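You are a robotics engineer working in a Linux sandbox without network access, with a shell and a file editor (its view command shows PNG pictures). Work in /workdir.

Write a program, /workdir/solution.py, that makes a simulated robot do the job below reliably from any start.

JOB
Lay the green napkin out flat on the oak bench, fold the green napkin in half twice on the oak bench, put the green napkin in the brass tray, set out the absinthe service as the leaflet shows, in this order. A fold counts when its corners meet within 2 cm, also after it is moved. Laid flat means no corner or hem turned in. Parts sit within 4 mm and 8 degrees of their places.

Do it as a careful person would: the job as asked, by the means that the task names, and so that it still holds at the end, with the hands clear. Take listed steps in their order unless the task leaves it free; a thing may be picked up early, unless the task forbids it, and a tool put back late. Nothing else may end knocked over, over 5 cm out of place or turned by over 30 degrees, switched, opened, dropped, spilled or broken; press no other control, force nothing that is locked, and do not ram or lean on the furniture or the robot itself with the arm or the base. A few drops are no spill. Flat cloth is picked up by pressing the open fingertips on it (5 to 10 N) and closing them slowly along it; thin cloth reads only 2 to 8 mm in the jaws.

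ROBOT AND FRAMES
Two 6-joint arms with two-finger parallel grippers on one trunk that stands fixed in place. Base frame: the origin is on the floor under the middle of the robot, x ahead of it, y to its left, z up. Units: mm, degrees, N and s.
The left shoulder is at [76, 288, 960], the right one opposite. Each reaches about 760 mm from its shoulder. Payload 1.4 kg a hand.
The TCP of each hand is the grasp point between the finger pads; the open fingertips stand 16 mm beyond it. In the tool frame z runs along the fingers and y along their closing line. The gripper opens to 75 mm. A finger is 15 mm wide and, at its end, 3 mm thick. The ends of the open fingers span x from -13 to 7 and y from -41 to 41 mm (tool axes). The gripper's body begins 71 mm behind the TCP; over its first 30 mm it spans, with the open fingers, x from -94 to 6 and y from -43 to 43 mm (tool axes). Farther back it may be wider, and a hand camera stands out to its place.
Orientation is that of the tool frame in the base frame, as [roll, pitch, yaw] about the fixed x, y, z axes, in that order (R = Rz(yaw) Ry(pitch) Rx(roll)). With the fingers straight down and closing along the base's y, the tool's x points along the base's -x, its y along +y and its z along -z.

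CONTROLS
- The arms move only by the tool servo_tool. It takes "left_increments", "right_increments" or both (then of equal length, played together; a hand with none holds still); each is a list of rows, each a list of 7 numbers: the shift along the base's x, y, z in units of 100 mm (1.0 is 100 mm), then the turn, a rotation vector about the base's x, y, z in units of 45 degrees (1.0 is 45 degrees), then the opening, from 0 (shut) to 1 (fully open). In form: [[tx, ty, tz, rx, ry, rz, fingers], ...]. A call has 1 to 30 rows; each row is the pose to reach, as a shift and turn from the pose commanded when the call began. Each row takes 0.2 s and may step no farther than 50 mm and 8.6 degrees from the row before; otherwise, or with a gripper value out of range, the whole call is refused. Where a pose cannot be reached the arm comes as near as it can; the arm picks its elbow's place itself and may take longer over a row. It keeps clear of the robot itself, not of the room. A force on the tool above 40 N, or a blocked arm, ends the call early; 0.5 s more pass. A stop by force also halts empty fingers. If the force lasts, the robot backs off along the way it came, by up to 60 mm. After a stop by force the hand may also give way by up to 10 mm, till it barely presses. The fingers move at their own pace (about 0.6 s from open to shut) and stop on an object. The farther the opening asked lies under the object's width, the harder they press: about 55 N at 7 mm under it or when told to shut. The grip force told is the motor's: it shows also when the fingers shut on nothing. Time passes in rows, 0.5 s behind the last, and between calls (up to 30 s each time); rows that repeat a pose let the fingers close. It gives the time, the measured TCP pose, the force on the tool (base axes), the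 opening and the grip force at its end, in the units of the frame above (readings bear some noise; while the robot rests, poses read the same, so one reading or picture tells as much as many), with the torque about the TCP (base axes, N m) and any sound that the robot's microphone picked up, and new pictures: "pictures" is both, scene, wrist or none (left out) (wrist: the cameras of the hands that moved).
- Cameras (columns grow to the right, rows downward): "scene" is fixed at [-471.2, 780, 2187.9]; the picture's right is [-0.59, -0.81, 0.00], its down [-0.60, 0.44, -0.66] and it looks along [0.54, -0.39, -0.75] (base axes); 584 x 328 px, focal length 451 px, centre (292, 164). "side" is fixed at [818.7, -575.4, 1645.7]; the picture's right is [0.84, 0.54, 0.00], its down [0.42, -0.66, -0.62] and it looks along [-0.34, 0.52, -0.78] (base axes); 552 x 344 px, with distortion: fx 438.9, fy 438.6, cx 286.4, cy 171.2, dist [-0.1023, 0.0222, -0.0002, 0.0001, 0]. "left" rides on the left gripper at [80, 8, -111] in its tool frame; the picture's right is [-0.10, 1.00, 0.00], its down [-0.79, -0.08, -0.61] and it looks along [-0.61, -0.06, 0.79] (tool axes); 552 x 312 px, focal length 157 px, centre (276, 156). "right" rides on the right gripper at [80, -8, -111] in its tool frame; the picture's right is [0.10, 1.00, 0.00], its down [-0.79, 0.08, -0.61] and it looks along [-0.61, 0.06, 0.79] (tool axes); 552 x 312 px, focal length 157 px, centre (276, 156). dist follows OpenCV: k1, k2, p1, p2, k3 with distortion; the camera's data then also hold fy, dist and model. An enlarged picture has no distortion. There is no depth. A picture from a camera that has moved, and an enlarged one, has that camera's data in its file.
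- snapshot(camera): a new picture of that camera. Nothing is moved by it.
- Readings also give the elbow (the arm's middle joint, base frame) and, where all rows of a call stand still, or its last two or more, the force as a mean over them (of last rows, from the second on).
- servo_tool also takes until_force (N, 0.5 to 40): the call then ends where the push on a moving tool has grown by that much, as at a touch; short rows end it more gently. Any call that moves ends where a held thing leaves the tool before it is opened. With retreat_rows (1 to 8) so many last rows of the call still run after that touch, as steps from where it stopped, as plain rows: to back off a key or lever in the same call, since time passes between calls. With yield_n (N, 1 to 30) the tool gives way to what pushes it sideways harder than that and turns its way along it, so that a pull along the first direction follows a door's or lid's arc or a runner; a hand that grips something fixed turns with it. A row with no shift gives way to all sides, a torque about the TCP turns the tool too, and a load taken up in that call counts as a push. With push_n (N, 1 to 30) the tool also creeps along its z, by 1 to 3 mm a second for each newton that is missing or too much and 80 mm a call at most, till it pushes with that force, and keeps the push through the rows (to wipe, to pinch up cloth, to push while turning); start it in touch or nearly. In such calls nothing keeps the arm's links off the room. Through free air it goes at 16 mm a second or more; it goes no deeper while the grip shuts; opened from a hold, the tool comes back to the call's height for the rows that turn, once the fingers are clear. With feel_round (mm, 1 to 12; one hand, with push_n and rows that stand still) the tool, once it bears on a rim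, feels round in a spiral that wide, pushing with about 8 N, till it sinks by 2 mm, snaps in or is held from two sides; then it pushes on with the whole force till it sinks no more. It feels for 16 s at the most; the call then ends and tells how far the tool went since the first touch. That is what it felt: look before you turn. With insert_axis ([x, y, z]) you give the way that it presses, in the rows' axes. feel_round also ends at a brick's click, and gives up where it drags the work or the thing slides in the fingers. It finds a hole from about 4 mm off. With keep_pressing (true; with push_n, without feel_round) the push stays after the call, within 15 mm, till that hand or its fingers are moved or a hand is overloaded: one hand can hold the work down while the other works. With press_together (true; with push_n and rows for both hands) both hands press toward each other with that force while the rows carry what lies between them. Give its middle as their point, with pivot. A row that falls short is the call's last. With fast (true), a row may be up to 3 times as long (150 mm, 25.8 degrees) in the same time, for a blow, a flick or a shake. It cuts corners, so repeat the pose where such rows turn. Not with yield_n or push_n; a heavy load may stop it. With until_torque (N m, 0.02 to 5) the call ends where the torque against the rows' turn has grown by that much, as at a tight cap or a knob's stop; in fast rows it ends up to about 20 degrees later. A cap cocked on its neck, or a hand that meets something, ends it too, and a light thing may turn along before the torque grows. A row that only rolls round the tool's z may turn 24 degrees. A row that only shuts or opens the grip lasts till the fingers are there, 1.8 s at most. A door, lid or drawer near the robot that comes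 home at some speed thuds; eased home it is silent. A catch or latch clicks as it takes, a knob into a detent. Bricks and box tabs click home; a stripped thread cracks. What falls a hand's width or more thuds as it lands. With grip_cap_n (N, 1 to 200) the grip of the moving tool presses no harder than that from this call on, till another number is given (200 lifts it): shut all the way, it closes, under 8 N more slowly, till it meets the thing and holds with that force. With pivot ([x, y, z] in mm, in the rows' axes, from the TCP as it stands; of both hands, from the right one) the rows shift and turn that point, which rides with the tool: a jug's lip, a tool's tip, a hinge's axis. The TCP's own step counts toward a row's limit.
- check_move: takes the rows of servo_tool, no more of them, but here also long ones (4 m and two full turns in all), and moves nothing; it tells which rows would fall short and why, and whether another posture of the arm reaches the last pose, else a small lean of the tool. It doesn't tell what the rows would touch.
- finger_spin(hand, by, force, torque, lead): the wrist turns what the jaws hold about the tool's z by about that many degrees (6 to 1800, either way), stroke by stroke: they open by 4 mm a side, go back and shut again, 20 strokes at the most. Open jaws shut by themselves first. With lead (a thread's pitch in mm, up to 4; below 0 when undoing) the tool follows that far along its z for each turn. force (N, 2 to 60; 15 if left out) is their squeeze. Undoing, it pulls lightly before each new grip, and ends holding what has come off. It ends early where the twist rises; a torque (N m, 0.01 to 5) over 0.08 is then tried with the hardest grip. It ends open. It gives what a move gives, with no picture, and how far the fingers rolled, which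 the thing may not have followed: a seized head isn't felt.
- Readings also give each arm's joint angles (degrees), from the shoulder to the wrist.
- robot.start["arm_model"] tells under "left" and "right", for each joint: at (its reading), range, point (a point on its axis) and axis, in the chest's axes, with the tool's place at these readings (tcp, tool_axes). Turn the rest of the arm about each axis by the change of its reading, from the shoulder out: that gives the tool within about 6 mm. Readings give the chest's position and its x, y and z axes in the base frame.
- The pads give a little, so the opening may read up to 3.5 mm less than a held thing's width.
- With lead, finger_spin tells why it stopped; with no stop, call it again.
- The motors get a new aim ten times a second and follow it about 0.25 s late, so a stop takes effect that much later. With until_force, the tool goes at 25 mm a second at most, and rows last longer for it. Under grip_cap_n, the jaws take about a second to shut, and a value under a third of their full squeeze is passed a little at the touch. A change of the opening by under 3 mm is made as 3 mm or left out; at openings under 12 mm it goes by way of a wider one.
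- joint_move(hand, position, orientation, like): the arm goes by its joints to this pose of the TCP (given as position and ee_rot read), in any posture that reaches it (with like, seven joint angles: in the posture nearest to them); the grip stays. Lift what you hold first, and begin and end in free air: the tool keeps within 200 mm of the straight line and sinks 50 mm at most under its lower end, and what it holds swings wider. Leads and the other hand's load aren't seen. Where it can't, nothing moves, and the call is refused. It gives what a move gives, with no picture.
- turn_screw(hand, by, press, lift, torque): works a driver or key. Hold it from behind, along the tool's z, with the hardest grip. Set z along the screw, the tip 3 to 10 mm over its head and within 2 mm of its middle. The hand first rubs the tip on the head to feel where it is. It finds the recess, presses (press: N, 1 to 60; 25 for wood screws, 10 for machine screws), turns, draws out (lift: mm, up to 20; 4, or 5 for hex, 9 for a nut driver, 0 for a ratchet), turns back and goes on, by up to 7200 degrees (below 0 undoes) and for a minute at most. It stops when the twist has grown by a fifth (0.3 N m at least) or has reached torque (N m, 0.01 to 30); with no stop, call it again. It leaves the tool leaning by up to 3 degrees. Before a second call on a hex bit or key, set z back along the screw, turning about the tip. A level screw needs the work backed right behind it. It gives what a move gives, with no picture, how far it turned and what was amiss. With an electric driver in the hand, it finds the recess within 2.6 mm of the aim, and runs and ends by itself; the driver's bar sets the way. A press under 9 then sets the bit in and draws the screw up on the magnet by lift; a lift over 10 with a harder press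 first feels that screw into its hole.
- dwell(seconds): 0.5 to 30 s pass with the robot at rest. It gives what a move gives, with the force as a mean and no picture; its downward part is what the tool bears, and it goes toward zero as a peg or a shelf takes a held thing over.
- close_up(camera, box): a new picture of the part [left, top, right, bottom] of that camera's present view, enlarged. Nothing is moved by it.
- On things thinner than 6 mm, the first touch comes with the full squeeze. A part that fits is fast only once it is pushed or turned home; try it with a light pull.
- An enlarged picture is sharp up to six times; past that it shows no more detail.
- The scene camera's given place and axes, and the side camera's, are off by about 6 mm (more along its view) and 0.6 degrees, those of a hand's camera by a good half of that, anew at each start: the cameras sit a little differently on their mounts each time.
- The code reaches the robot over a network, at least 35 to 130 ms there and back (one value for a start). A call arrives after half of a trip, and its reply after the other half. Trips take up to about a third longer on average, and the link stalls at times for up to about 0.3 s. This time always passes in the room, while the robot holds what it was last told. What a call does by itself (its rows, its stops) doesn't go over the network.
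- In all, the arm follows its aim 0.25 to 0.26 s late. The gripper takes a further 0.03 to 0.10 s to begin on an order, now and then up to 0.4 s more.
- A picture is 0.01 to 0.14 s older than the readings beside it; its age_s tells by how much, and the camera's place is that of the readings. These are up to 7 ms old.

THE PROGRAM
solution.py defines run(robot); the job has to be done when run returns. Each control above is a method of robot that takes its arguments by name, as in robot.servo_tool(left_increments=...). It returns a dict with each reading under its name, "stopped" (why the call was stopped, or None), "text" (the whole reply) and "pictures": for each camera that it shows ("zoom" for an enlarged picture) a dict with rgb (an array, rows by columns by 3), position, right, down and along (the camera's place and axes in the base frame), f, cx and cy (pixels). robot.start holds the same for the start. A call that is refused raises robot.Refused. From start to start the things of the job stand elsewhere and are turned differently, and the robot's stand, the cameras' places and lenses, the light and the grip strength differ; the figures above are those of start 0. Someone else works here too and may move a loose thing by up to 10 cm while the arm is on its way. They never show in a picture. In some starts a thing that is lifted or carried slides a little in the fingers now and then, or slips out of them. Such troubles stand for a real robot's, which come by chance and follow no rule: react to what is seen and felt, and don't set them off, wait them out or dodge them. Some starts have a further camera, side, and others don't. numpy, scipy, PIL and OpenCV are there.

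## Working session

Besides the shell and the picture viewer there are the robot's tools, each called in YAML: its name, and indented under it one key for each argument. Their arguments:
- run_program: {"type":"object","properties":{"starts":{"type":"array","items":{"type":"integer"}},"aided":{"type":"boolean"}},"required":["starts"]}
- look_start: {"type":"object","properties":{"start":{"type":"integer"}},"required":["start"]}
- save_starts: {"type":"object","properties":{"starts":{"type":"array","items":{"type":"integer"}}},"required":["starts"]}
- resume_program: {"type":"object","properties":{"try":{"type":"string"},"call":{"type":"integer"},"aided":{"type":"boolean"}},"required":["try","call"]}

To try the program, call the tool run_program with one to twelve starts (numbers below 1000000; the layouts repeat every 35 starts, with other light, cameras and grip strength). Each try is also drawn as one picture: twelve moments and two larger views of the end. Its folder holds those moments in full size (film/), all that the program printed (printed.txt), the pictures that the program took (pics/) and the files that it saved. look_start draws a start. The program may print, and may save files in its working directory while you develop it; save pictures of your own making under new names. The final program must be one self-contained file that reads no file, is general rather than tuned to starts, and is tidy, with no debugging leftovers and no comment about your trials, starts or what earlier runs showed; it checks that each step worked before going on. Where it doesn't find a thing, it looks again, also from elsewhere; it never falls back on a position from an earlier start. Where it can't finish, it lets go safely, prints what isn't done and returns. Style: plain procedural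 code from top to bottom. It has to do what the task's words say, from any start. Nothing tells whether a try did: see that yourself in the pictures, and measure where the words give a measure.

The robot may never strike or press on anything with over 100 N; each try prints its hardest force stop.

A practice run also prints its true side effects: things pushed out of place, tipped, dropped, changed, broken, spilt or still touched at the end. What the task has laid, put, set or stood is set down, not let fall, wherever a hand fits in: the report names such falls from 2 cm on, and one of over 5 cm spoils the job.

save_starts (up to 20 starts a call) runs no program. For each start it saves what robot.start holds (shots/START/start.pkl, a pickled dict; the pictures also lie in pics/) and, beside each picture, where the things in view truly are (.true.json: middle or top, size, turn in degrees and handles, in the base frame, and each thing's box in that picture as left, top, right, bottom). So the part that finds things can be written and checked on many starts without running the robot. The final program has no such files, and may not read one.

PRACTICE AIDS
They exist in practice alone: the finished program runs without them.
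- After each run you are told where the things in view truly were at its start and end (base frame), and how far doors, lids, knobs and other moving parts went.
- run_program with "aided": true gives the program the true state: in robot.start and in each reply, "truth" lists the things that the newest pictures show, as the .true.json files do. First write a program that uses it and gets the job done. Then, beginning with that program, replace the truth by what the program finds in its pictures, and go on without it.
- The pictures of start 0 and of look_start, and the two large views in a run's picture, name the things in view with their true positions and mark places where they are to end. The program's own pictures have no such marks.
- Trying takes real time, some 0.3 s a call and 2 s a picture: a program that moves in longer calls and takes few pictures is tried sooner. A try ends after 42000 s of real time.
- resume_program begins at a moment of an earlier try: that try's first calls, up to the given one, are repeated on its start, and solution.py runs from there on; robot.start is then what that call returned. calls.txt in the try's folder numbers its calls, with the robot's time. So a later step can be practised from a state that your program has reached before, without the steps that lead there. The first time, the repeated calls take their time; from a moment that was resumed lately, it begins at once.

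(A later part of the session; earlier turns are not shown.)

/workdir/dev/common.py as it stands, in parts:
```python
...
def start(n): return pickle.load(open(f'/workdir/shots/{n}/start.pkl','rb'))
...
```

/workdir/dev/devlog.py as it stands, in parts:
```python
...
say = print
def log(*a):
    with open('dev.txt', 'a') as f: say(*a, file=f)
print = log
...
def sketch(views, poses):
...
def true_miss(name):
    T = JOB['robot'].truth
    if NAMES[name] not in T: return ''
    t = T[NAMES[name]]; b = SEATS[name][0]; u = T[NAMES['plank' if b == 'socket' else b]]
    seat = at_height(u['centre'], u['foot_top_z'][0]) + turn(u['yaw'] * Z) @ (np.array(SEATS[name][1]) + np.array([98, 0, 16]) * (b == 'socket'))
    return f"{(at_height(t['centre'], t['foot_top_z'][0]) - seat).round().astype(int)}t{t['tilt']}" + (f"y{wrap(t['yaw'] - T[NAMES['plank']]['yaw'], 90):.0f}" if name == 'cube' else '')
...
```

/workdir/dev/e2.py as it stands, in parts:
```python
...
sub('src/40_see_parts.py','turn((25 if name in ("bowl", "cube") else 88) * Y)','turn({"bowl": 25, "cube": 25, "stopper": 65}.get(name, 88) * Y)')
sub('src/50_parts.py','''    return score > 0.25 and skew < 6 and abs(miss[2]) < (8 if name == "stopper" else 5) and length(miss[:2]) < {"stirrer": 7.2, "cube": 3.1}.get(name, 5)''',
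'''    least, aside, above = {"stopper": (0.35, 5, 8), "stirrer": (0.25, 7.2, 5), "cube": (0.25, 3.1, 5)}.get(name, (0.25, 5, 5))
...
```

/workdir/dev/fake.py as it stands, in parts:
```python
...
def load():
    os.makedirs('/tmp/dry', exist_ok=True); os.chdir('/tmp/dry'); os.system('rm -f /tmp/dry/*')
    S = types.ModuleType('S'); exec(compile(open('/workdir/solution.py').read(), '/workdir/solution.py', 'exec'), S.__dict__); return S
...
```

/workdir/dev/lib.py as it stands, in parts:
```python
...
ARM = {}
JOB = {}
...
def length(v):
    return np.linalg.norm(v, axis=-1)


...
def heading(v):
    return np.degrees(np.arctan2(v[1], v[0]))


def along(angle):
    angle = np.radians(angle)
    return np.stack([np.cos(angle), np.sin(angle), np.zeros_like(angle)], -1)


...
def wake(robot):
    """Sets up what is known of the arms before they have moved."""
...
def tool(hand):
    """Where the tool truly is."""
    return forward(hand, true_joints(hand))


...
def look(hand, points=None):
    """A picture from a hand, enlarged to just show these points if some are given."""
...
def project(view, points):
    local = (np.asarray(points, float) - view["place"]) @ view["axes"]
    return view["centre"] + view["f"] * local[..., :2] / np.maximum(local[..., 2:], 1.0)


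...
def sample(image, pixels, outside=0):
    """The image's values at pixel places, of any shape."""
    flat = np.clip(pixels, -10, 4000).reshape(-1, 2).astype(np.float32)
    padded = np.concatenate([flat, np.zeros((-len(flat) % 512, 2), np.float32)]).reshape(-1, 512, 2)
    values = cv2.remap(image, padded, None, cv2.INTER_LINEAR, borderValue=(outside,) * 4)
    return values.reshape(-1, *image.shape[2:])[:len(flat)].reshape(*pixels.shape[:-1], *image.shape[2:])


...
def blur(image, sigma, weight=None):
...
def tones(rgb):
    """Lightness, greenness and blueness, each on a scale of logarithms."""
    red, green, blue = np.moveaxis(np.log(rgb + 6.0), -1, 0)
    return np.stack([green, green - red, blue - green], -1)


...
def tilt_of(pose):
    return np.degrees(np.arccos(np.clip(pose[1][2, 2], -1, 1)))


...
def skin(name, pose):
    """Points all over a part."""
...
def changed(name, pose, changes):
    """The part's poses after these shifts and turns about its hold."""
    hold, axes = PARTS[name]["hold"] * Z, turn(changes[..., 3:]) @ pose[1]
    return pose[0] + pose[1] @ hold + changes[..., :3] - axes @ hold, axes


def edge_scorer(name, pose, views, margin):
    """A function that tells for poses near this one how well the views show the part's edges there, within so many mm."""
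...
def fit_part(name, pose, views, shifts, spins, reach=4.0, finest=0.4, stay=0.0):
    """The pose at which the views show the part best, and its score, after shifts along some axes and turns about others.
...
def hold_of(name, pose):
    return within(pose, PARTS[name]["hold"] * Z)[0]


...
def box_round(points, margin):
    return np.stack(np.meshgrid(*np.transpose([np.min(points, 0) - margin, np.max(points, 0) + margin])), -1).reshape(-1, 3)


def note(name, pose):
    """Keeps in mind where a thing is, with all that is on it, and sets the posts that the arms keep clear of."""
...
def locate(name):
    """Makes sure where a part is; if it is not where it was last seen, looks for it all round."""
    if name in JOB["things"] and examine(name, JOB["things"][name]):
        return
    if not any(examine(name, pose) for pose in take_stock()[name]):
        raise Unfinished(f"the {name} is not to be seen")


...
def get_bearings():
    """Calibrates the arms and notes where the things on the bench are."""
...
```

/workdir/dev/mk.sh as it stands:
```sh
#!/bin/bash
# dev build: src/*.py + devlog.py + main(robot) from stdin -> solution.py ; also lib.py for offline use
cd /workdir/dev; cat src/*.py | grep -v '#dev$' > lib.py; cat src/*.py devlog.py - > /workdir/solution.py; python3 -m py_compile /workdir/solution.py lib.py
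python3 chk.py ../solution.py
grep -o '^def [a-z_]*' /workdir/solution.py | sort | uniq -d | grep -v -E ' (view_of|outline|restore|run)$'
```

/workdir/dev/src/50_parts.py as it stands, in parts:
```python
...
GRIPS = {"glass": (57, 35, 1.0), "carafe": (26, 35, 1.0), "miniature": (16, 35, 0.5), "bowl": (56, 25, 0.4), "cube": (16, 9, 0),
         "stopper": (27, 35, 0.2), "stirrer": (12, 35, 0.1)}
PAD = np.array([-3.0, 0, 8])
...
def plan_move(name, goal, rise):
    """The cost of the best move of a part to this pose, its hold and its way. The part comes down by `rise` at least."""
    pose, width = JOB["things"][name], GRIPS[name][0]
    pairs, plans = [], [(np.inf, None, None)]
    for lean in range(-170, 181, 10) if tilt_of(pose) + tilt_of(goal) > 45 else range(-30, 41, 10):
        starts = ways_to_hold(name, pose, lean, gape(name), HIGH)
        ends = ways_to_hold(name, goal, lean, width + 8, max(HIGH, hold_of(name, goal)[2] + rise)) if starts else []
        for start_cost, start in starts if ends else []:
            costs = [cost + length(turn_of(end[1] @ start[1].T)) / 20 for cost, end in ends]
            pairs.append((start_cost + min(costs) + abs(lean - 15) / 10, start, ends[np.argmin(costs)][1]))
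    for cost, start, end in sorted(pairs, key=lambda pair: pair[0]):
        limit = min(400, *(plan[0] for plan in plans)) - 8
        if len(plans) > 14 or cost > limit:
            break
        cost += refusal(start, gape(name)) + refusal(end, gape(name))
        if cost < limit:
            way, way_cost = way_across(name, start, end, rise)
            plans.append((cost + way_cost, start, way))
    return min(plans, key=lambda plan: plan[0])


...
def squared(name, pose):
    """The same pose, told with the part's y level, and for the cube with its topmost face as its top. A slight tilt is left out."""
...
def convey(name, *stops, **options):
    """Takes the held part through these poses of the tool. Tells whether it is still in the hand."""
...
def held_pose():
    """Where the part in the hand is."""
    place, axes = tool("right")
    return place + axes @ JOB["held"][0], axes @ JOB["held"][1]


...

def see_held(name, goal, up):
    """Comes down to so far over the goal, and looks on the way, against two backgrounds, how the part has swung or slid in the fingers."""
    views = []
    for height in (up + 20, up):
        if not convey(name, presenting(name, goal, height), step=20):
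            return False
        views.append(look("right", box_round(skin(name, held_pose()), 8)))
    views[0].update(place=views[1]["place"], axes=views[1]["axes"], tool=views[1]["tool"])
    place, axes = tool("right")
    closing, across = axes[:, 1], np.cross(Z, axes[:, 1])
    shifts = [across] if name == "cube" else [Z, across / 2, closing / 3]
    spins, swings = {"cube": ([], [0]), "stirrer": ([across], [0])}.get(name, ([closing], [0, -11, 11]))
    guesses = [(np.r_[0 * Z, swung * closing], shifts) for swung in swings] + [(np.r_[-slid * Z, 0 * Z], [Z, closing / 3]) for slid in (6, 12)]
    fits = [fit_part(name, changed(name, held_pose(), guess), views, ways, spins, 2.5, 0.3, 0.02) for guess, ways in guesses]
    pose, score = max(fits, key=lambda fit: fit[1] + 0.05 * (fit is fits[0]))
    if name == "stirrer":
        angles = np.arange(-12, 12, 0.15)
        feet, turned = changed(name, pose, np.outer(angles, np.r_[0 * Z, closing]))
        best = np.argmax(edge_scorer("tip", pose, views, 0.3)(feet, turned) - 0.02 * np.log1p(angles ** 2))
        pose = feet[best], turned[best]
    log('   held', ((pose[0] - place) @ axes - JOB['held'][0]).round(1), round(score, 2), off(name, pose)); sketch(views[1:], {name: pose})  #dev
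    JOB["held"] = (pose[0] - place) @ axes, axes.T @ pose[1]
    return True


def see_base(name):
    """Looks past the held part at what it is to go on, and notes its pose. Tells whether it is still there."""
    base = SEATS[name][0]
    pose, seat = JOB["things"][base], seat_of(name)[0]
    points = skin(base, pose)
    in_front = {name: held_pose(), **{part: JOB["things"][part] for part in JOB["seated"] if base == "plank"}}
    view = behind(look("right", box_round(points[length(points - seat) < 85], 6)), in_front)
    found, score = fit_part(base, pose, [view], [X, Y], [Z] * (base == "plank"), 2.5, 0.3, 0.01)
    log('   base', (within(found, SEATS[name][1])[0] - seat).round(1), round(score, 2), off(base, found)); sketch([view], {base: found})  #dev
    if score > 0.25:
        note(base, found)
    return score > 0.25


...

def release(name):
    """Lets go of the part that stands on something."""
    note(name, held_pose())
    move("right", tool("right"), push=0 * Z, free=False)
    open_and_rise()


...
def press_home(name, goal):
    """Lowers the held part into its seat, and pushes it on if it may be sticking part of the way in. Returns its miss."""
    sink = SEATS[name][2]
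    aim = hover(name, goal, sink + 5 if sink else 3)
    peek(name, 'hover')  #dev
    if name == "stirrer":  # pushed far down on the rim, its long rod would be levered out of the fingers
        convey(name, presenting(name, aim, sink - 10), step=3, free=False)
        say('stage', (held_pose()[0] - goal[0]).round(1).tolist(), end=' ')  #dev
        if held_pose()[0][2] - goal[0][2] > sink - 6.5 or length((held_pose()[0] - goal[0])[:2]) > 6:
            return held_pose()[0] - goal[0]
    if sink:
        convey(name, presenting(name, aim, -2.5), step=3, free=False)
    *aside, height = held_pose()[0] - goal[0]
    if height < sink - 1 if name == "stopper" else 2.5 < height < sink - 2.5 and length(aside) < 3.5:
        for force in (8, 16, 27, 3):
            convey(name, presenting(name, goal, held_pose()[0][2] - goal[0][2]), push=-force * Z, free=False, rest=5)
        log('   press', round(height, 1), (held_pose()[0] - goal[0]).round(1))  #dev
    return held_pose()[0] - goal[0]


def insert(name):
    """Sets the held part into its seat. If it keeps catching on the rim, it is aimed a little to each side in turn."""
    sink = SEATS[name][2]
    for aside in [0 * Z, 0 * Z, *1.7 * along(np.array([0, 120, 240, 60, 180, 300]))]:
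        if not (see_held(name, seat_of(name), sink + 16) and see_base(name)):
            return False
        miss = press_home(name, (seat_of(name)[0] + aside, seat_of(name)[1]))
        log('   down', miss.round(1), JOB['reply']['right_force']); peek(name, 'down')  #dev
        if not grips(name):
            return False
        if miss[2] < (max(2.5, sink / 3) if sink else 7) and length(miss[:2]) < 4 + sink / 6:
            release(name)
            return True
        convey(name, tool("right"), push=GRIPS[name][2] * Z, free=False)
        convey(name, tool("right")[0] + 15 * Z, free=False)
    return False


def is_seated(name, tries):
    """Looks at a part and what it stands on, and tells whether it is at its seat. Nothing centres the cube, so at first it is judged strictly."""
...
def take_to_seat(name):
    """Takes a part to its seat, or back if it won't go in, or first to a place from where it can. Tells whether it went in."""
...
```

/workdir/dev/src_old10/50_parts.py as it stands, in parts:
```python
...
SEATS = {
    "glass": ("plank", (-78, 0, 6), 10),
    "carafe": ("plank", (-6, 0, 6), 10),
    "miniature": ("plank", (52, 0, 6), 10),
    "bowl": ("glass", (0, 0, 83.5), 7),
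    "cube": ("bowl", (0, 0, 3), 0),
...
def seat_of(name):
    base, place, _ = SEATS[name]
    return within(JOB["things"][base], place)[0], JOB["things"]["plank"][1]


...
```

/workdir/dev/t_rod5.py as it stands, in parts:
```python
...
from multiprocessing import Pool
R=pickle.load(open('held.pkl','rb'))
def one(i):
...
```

```bash
cd /workdir/dev; grep -v -E "^ +(hover|TRUE.*hover)|^stirrer|^open|renewed" ../runs/133_start497/dev.txt | cut -c1-200 | sed 's/  */ /g' | sed -n '2,95p'; cat kk.py
```

```text
examine plank [12.2 16.6 -1. ] t0/0 0.54
examine stirrer [19.2 13.6 0.6] t4/0 0.62
== plan stirrer 1 right lean 9 body->-138 cam->-138 q=[ -9. 16. 113. 45. 83. -50.] right lean 10 body->-131 cam->-131 q=[ 4. 42. 55. 76. 83. -44.] 941
 seen [ 1.2 -0.6 0. ] 0.46
shut #63 t=138.9 right p=[ 375.4 -361.2 860.5] miss=[ 0.5 0.5 -0.9] r=0.3 F=[0.1, 0.3, 0.4] open=11.8 gf=35.8
 held [-0.9 0.5 0. ] 0.59 [15.3 16.1 0.1] t0/0
 base [ 0. -0.2 0. ] 0.65 @[ 509 -275 759] t0
== mark try call 71 t=150.1 real 156
 down [100.3 99.9 127.8] [1.5, 0.4, 10.1]
 TRUE stirrer down [ 5 4 27]t0
 held [ 0.5 0.2 -0.2] 0.59 [15.1 16.3 0.7] t0/0
 base [-0.1 0.8 0. ] 0.65 @[ 509 -275 759] t0
== mark try call 89 t=176.7 real 187
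 down [ 99.9 100.8 128. ] [2.5, 0.5, 11.2]
 TRUE stirrer down [-4 6 27]t0
 held [ 0.4 0.1 -0.3] 0.58 [15.1 16. 0.4] t0/1
 base [ 0.3 -1.1 0. ] 0.66 @[ 509 -276 759] t0
== mark try call 101 t=190.2 real 205
 down [101.2 102. 127.7] [2.3, 0.7, 10.4]
 TRUE stirrer down [-2 -5 27]t2
 held [ 3.8 0.4 -1.1] 0.5 [15.4 16.9 0.4] t2/2
 base [-0.1 0.7 0. ] 0.65 @[ 509 -275 759] t0
== mark try call 113 t=203.7 real 224
 down [109.8 108.2 127.1] [2.4, 0.9, 10.1]
 TRUE stirrer down [ 8 1 26]t7
 held [ 0.6 0.7 -0.4] 0.45 [20.5 21.4 -0.6] t0/9
 base [ 0. -0.5 0. ] 0.46 @[ 509 -275 759] t0
 down [-2.4 -0. 0.1] [-1.0, 0.6, 2.6]
 TRUE stirrer down [-7 -6 -1]t9
seated? stirrer [-1.1 0.4 -1.6] 0.0 0.12
 TRUE stirrer end [-21 3 -8]t87
examine plank [12.2 18.3 0.7] t0/0 0.51
examine stirrer [27.9 -3. 33.3] t2/87 0.22
stock glas [10.2 13. -2.4] t0/0 [0.51] cara [18.7 7.8 2. ] t0/0 [0.57, 0.46, 0.22] mini [20.6 12.1 -2.8] t0/0 [0.64, 0.27] bowl [ 7.6 8.4 -3.1] t7/0 [0.79, 0.43, 0.26] cube [21.1 10.4 -2.5] t0/0 [
examine stirrer [17.1 13.6 -9.3] t81/87 0.53
== plan stirrer 999
== park stirrer 227 [ 370. -148. 747.] 90 right lean 9 body->-139 cam->-139 q=[ 8. 55. 70. 47. 85. -33.] right lean 0 body->-180 cam->90 q=[ 0. 15. 117. 48. 90. 90.]
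 seen [1.6 3.4 0. ] 0.45
shut #169 t=301.5 right p=[ 528.4 -241.8 777.4] miss=[2.6 0. 5. ] r=0.8 F=[0.9, -0.5, 7.2] open=11.7 gf=35.2
 held [-0.2 0.4 -0.9] 0.56 [13.1 11.8 -9. ] t90/97
examine plank [10.4 15.9 -0.7] t0/0 0.55
examine stirrer [10.8 12.1 -1. ] t86/88 0.59
== plan stirrer 106 right lean 26 body->-90 cam->90 q=[-13. 37. 122. 27. 64. 76.] right lean 60 body->109 cam->109 q=[ 20. 39. 72. 72. 150. 94.] 935
 seen [ 2.2 -0.2 0. ] 0.39
shut #196 t=357.4 right p=[ 371.5 -256.3 760. ] miss=[3.5 0.1 0.4] r=1.8 F=[0.0, -0.2, 1.5] open=12.2 gf=31.0
 held [ 1.4 -0.7 0.3] 0.62 [15.3 18.4 0.3] t1/2
 base [-5.7 0.3 0. ] 0.14 @[ 502 -273 759] t0
 held [ 0. -0.1 0.5] 0.53 [12.5 11.9 -1.3] t86/88
examine plank [12.5 16.9 -1.9] t0/0 0.50
examine stirrer [13.8 14.4 -4.6] t88/88 0.56
== plan stirrer 129 right lean 18 body->-90 cam->90 q=[ -9. 34. 124. 24. 72. 81.] right lean 70 body->153 cam->153 q=[ 16. 8. 135. -26. 130. 18.] 933
 seen [-0.2 -2.8 0. ] 0.39
examine plank [12.2 17.1 -2.4] t0/0 0.49
examine stirrer [14.1 13.7 -4.4] t89/88 0.56
== plan stirrer 151 right lean 29 body->-90 cam->-90 q=[ -0. 29. 126. 25. 61. -90.] right lean 60 body->123 cam->-57 q=[ 25. 30. 106. 31. 149. -106.] 939
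 seen [-0.6 3.4 0. ] 0.48
examine plank [12.4 19.1 0.4] t0/0 0.48
examine stirrer [11.8 12.1 -0.9] t88/88 0.53
== plan stirrer 138 right lean 48 body->-90 cam->-90 q=[ -10. 36. 122. 34. 43. -105.] right lean 40 body->108 cam->-72 q=[ 21. 38. 77. 68. 130. -85.] 943
 seen [ 1. -3.9 0. ] 0.47
shut #262 t=496.6 right p=[ 364.8 -262.8 757.5] miss=[-1. 3.4 4.1] r=2.0 F=[-1.3, 0.8, 3.9] open=11.5 gf=36.0
 held [17.5 -1.6 12.1] 0.54 [20. 9.7 2.7] t10/1
 base [-0.4 -0.7 0. ] 0.58 @[ 500 -281 760] t0
 down [1.4 0.6 0.3] [0.4, 1.2, 0.9]
 TRUE stirrer down [-2 10 -1]t11
seated? stirrer [-4.3 0.2 -1.8] 0.0 0.06
 TRUE stirrer end [-15 -27 -19]t102
examine plank [12.3 19.3 0.1] t0/0 0.48
examine stirrer [20.1 23.7 46.5] t7/102 0.15
stock glas [10.3 12.6 -2.4] t0/0 [0.48] cara [19.3 6.9 1.7] t0/0 [0.58, 0.53, 0.27] mini [18.4 12.5 -4.3] t90/90 [0.48, 0.28, 0.18] bowl [ 8. 7.5 -4.6] t0/0 [0.81, 0.4, 0.25] cube [20.1 8.8 -2.8]
examine stirrer [15.6 14. -2.4] t101/102 0.54
== plan stirrer 999
== park stirrer 210 [ 365. -228. 747.] 90 right lean 9 body->122 cam->122 q=[-8. 53. 78. 43. 97. 50.] right lean 20 body->90 cam->90 q=[ -3. 20. 123. 35. 110. 87.]
 seen [0. 2.2 0. ] 0.5
shut #313 t=597.6 right p=[ 506.5 -351.3 759.3] miss=[-0.8 -1.9 2.1] r=0.6 F=[-0.2, -0.5, 4.7] open=11.5 gf=33.2
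 held [-0.5 0.5 -1. ] 0.51 [15.5 12.9 -1. ] t90/91
examine plank [12.4 15.7 -3.1] t0/0 0.51
examine stirrer [12.7 10.7 -2.1] t85/88 0.53
== plan stirrer 95 right lean 17 body->-122 cam->94 q=[-24. 30. 128. 19. 73. 63.] right lean 70 body->153 cam->153 q=[ 15. 8. 135. -26. 130. 18.] 931
 seen [1. 0.8 0. ] 0.36
!! call 339 stopped in row 2 (right hand): the held thing left the tool; the commanded pose is now the measured one []
shut #340 t=647.5 right p=[ 365.6 -331.7 766. ] miss=[-0.1 1.2 0.6] r=0.3 F=[0.4, 0.1, 0.8] open=11.0 gf=29.6
 held [-0.8 -4.3 -1.1] 0.47 [13.5 18.3 -1.5] t2/4
 base [0. 0. 0.] 0.0 @[ 500 -284 756] t0
 held [ 0.8 -0.2 -0.1] 0.54 [14.4 11.5 -0.1] t85/88
examine plank [11.9 16.9 -2. ] t0/0 0.51
examine stirrer [14.2 10.2 -0.3] t87/88 0.58
== plan stirrer 110 right lean 17 body->-88 cam->92 q=[-23. 36. 118. 33. 75. 65.] right lean 70 body->153 cam->153 q=[ 16. 8. 135. -26. 130. 18.] 932
 seen [0.4 0.6 0. ] 0.41
shut #377 t=724.2 right p=[ 361.7 -333.6 760.4] miss=[2.7 1.4 0.4] r=1.2 F=[-0.5, -0.3, 1.5] open=18.2 gf=33.6
Traceback (most recent call last):
 File "solution.py", line 2845, in run
 main(robot)
 ~~~~^^^^^^^
import sys
from common import *
cols=int(sys.argv[1]); w=int(sys.argv[2]); fs=[]
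for a in sys.argv[3:]:
    run,_,sl=a.partition('@'); d=glob.glob(f'/workdir/runs/{run}*')[0]
    for s in sl.split(','):
        if s[0] in 'sv': fs+=[f'{d}/{s[0]}{int(s[1:]):04d}.png']
        elif ':' in s: fs+=eval("sorted(glob.glob(d+'/k*.jpg'))["+s+"]")
        else: fs+=[f'{d}/k{int(s):03d}.jpg']
ims=[cv2.imread(f)[...,::-1] for f in fs]
h=int(w*.57)
def fit(i):
    k=min(w/i.shape[1],h/i.shape[0]); j=cv2.resize(i,None,fx=k,fy=k,interpolation=cv2.INTER_AREA)[:h,:w]; o=np.zeros((h,w,3),np.uint8); o[:j.shape[0],:j.shape[1]]=j; return o
os.system('rm -f /workdir/view/z.png')
save('z',tile([fit(i) for i in ims],cols))
```

```bash
cd /workdir/dev; grep -n -A12 "^def sketch" devlog.py | cut -c1-230; python3 - <<'E'
import re
t=open('/workdir/runs/133_start497/dev.txt').read().split('\n'); k=0
for l in t:
    n=1 if re.match(r'   (seen|held|base)',l) else 2 if re.match(r'examine|seated',l) else 0
    if n==1: print(k,l[3:7],end='; ')
    k+=n
print(k)
E
ls ../runs/133_start497/k*.jpg | wc -l
```

```text
128:def sketch(views, poses):
129-    for v in views:
130-        im = (255 * (v['rgb'] / 255.) ** .7).astype(np.uint8)
131-        for (n, pose), col in zip(poses.items(), ((0, 0, 255), (255, 0, 255))):
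132-            p = pose[0] + contour(PARTS[n], (v['place'] - pose[0]) @ pose[1])[0] @ pose[1].T
133-            for q in project(v, p[seen(v, p)]): cv2.circle(im, tuple(np.clip(q * 16, -9999, 99999).round().astype(int)), 12, col, -1, cv2.LINE_AA, 4)
134-        cv2.putText(im, f"{SK[0]} #{v.get('n')}", (3, 18), 0, .6, (255, 255, 0), 2); cv2.imwrite(f"k{SK[0]:03d}.jpg", im[..., ::-1]); SK[0] += 1
135-        for w in VIEWS:
136-            if w['n'] == v.get('n'): w['poses'] = poses; w['other'] = v['other']; w['truth'] = {k: JOB['robot'].truth.get(m) for k, m in NAMES.items()}
137-def true_miss(name):
138-    T = JOB['robot'].truth
139-    if NAMES[name] not in T: return ''
140-    t = T[NAMES[name]]; b = SEATS[name][0]; u = T[NAMES['plank' if b == 'socket' else b]]
4 seen; 5 held; 6 base; 7 held; 8 base; 9 held; 10 base; 11 held; 12 base; 13 held; 14 base; 23 seen; 24 held; 29 seen; 30 held; 31 base; 32 held; 37 seen; 42 seen; 47 seen; 48 held; 49 base; 58 seen; 59 held; 64 seen; 65 held; 66 base; 67 held; 72 seen; 73
73
```

```bash
cd /workdir/dev; python3 kk.py 3 480 133_start497@13,29,30,37,48,49
```

```text
(no output)
```

View /workdir/view/z.png

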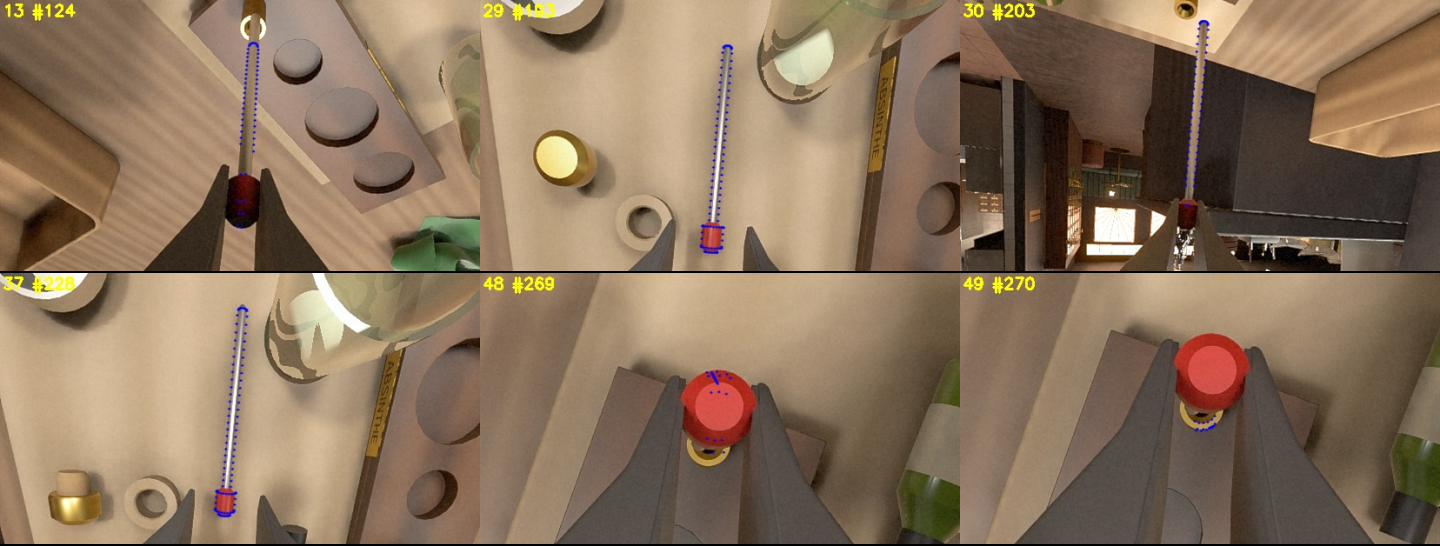

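```bash
cd /workdir/dev; python3 kk.py 3 400 133_start497@31,65,66; grep -n -A16 "^def hidden" src/20_cam.py
```

```text
57:def hidden(view):
58-    """The mask of the pixels that the camera's own gripper or the other arm covers."""
59-    place, axes = view["tool"]
60-    mask = np.zeros(view["rgb"].shape[:2], np.uint8)
61-    half = view["opening"] / 2
62-    solids = [[(x, y, z) for x in (-96, 8) for y in (-50, 50) for z in (-60, -112)],
63-              [(x, y, z) for x in (-80, -8) for y in (-36, 36) for z in (-100, -160)]]
64-    for side in (-1, 1):
65-        solids.append([(x, side * (half + y), z) for xs, ys, z in (((-16, 10), (-3, 6), 19), ((-90, 8), (-3, 30), -55), ((-90, 8), (-3, 30), -72))
66-                       for x in xs for y in ys])
67-    for solid in solids:
68-        pixels = np.clip(project(view, place + np.array(solid, float) @ axes.T), -3000, 3000)
69-        cv2.fillConvexPoly(mask, cv2.convexHull(pixels.round().astype(np.int32)), 1)
70-    for ball in view.get("other", []):
71-        ray = ball[:3] - view["place"]
72-        if ray @ view["axes"][:, 2] > ball[3]:
73-            rim = ball[:3] + 1.1 * ball[3] * unit(np.cross(ray, along(np.arange(0, 360, 30)) @ view["axes"].T))
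```

View /workdir/view/z.png

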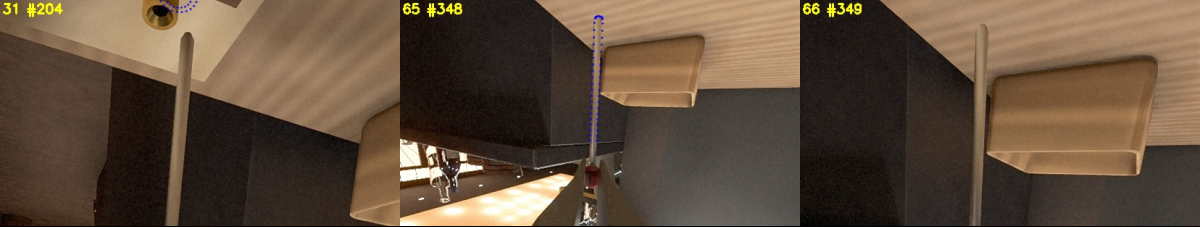

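```bash
cd /workdir/dev; grep -n -A5 "^def tones\|^def sample" src/*.py | cut -d- -f3- | head -20; python3 - <<'E'
def sub(f,a,b):
    t=open('src/'+f).read(); assert t.count(a)==1,(t.count(a),a); open('src/'+f,'w').write(t.replace(a,b))
f='50_parts.py'
sub(f,'''    if name == "stirrer":
        angles = np.arange(-12, 12, 0.15)
        feet, turned = changed(name, pose, np.outer(angles, np.r_[0 * Z, closing]))
        best = np.argmax(edge_scorer("tip", pose, views, 0.3)(feet, turned) - 0.02 * np.log1p(angles ** 2))
        pose = feet[best], turned[best]
''','''    pose = swung_to_tip(pose, closing, views) if name == "stirrer" else pose
''')
sub(f,'''def see_held(name, goal, up):''','''def swung_to_tip(pose, closing, views):
    """The stirrer's pose, swung about the fingers' closing line till its rod ends where it does in the views."""
    angles = np.arange(-14, 14, 0.15)
    feet, axes = changed("stirrer", pose, np.outer(angles, np.r_[0 * Z, closing]))
    scores = edge_scorer("tip", pose, views, 0.3)(feet, axes)
    beyond = np.interp(angles + 3, angles, ndimage.uniform_filter(scores, 15))
    best = np.argmax(scores - 0.6 * np.maximum(beyond, 0) - 0.02 * np.log1p(angles ** 2))
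    return feet[best], axes[best]


def see_held(name, goal, up):''')
sub(f,'''box_round(skin(name, held_pose()), 8)))''','''box_round(skin(name, held_pose()), 18 if name == "stirrer" else 8)))''')
sub(f,'''    for lean in range(-170, 181, 10) if tilt_of(pose) + tilt_of(goal) > 45 else range(-30, 41, 10):
''','''    leans = range(-170, 181, 10) if tilt_of(pose) + tilt_of(goal) > 45 else range(-30, 41, 10)
    if name == "stirrer" and tilt_of(goal) < 45:  # only at these does the camera see its tip and the socket
        leans = [lean for lean in leans if -10 <= lean <= 60]
    for lean in leans:
''')
sub(f,'''    found, score = fit_part(base, pose, [view], [X, Y], [Z] * (base == "plank"), 2.5, 0.3, 0.01)
''','''    found, score = fit_part(base, pose, [view], [X, Y], [Z] * (base == "plank"), 2.5, 0.3, 0.01)
    if score < 0.25 and base == "socket":
        found, score = fit_part(base, pose, [view], [X, Y], [], 7, 0.3)
''')
sub(f,'''def insert(name):''','''def beside_socket():
    """Looks where the lowered stirrer stands beside its socket. If it is in it, it hides the far side of the rim and only that."""
    pose = JOB["things"]["socket"]
    view = look("right", box_round(skin("socket", pose), 10))
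    top = hold_of("socket", fit_part("socket", pose, [view], [X, Y], [], 2.5, 0.3)[0])
    ways = along(heading(view["place"] - top) + np.arange(0, 360, 10))
    rim = sample(tones(blur(view["rgb"], 1.5)), project(view, top + 6 * ways))
    covered = (ways @ ways[0])[length(rim - np.median(rim, 0)) > 0.3]
    say(''.join(str(min(9, int(10 * d))) for d in length(rim - np.median(rim, 0))), end=' '); sketch([view], {'socket': (top - 29 * Z, STILL)})  #dev
    return 8 * ways[0] * (1 if (covered > 0.5).sum() > 1 else 0 if (covered < -0.8).any() else -1)


def insert(name):''')
sub(f,'''    sink = SEATS[name][2]
    for aside in [0 * Z''','''    sink, strays = SEATS[name][2], []
    for aside in [0 * Z''')
sub(f,'(seat_of(name)[0] + aside, seat_of(name)[1])','(seat_of(name)[0] + aside - sum(strays), seat_of(name)[1])')
sub(f,'''            release(name)
            return True
        convey(name, tool("right"), push=GRIPS''','''            strays.append(beside_socket() if name == "stirrer" and len(strays) < 2 else 0 * Z)
            if not strays[-1].any():
                release(name)
                return True
        convey(name, tool("right"), push=GRIPS''')
sub(f,'''tool("right")[0] + 15 * Z, free=False)''','''tool("right")[0] + max(15, sink + 8 - miss[2]) * Z, step=15, free=False)''')
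E
cat > m_tmp.py <<'E'
_ph = press_home
def press_home(name, goal):
    k = JOB['k'] = JOB.get('k', 0) + 1
    if k == 1:
        for b in (0, 180, 25):
            miss = _ph(name, (goal[0] + 11 * along(heading(tool('right')[1][:, 0]) + b), goal[1])); r = beside_socket()
            say(b, round(miss[2]), true_miss(name), round(r @ tool('right')[1][:, 0]))
            convey(name, tool('right')[0] + 35 * Z, step=15, free=False); see_held(name, goal, 43)
    miss = _ph(name, (goal[0] + (10 if int(JOB['front'] * 10 + JOB['heap'][0] * 10) % 2 else -10) * along(heading(tool('right')[1][:, 0])), goal[1])); look('right'); say(true_miss(name))
    return miss
def main(robot):
    wake(robot); JOB['side'] = 'side' in robot.start['pictures']; JOB['fixed'] = robot.log[0][3]
    get_bearings(); JOB['keep'] = True
    locate('plank'); locate('stirrer'); note('stirrer', squared('stirrer', JOB['things']['stirrer'])); say(take_to_seat('stirrer'), is_seated('stirrer', 0), true_miss('stirrer'))
E
sed -i "s/say('stage', (held_pose()\[0\] - goal\[0\]).round(1).tolist(), end=' ')/log('   stage', (held_pose()[0] - goal[0]).round(1))/" src/50_parts.py
./mk.sh < m_tmp.py
cat > t_rod6.py <<'E'
from off import *
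R=pickle.load(open('held.pkl','rb')); E=[]
for r,out,arm,bench in R:
    ARM['right']=arm; JOB['bench']=bench
    a,b,c=out[-1]
    if b['tool'][0][2]<915 or r[-4:] in('1079',): continue
    for v in (a,b): v['opening']=12
    a.update(place=b['place'],axes=b['axes'],tool=b['tool']); place,axes=b['tool']; cl=axes[:,1]; cr=np.cross(Z,cl)
    p0=(place+axes@PAD-(122 if r[-4:]=='1066' else 110)*Z,STILL)
    p,s=fit_part('stirrer',p0,[a,b],[Z,cr/2,cl/3],[cr],2.5,0.3,0.02); ref=swung_to_tip(p,cl,[a,b])
    e=[length(swung_to_tip(fit_part('stirrer',changed('stirrer',p,np.r_[0*Z,w*cl]),[a,b],[Z,cr/2,cl/3],[cr],2.5,0.3,0.02)[0],cl,[a,b])[0]-ref[0]) for w in (-10,-7,-4,4,7)]
    E.append([length(ref[0]-p[0])]+e)
    for v in (a,b): v.pop('fields',0)
E=np.array(E); print(len(E)); print(np.percentile(E,[50,90,100],axis=0).round(1)); print((E>3).sum(0))
E
python3 t_rod6.py
```

```text
src/20_cam.py:49:def sample(image, pixels, outside=0):
    """The image's values at pixel places, of any shape."""
    flat = np.clip(pixels, -10, 4000).reshape(-1, 2).astype(np.float32)
    padded = np.concatenate([flat, np.zeros((-len(flat) % 512, 2), np.float32)]).reshape(-1, 512, 2)
    values = cv2.remap(image, padded, None, cv2.INTER_LINEAR, borderValue=(outside,) * 4)
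    return values.reshape(-1, *image.shape[2:])[:len(flat)].reshape(*pixels.shape[:-1], *image.shape[2:])

src/22_scene.py:7:def tones(rgb):
    """Lightness, greenness and blueness, each on a scale of logarithms."""
    red, green, blue = np.moveaxis(np.log(rgb + 6.0), -1, 0)
    return np.stack([green, green - red, blue - green], -1)


def press_home
34
[[ 0.4 13.1  1.3  0.7  0.9  1.7]
 [ 1.4 19.5 11.9  1.2  6.  15.4]
 [ 2.7 20.4 13.9  7.6  8.9 16.6]]
[ 0 21 14  2  6 14]
```

```bash
cd /workdir/dev; python3 - <<'E'
t=open('t_rod6.py').read()
i=t.index("    e=[length"); j=t.index("    for v in (a,b): v.pop")
t=t[:i]+'''    ang=np.arange(-14,14,.15); sc=edge_scorer('tip',p,[a,b],.3)(*changed('stirrer',p,np.outer(ang,np.r_[0*Z,cl]))); be=np.maximum(np.interp(ang+3,ang,ndimage.uniform_filter(sc,15)),0); e=[]
    k0=np.argmax(sc-.02*np.log1p(ang**2))
    for w in (0,.6,1):
        s=sc-w*be; k=np.argmax(s-.02*np.log1p(ang**2)); e+=[100*(s[k]-s[abs(ang-ang[k])>1.5].max()),abs(ang[k]-ang[k0])]
    E.append(e)
'''+t[j:].replace('[50,90,100]','[0,10,50,90,100]')
open('t_rod6.py','w').write(t)
E
python3 t_rod6.py
```

```text
34
[[ 4.5  0.   4.7  0.   2.3  0. ]
 [ 9.9  0.  12.6  0.  13.   0. ]
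 [20.1  0.  22.6  0.  23.5  0. ]
 [28.7  0.  35.2  0.1 36.6  0.2]
 [31.8  0.  40.2  0.2 42.5  0.2]]
[34  0 34  0 33  0]
```

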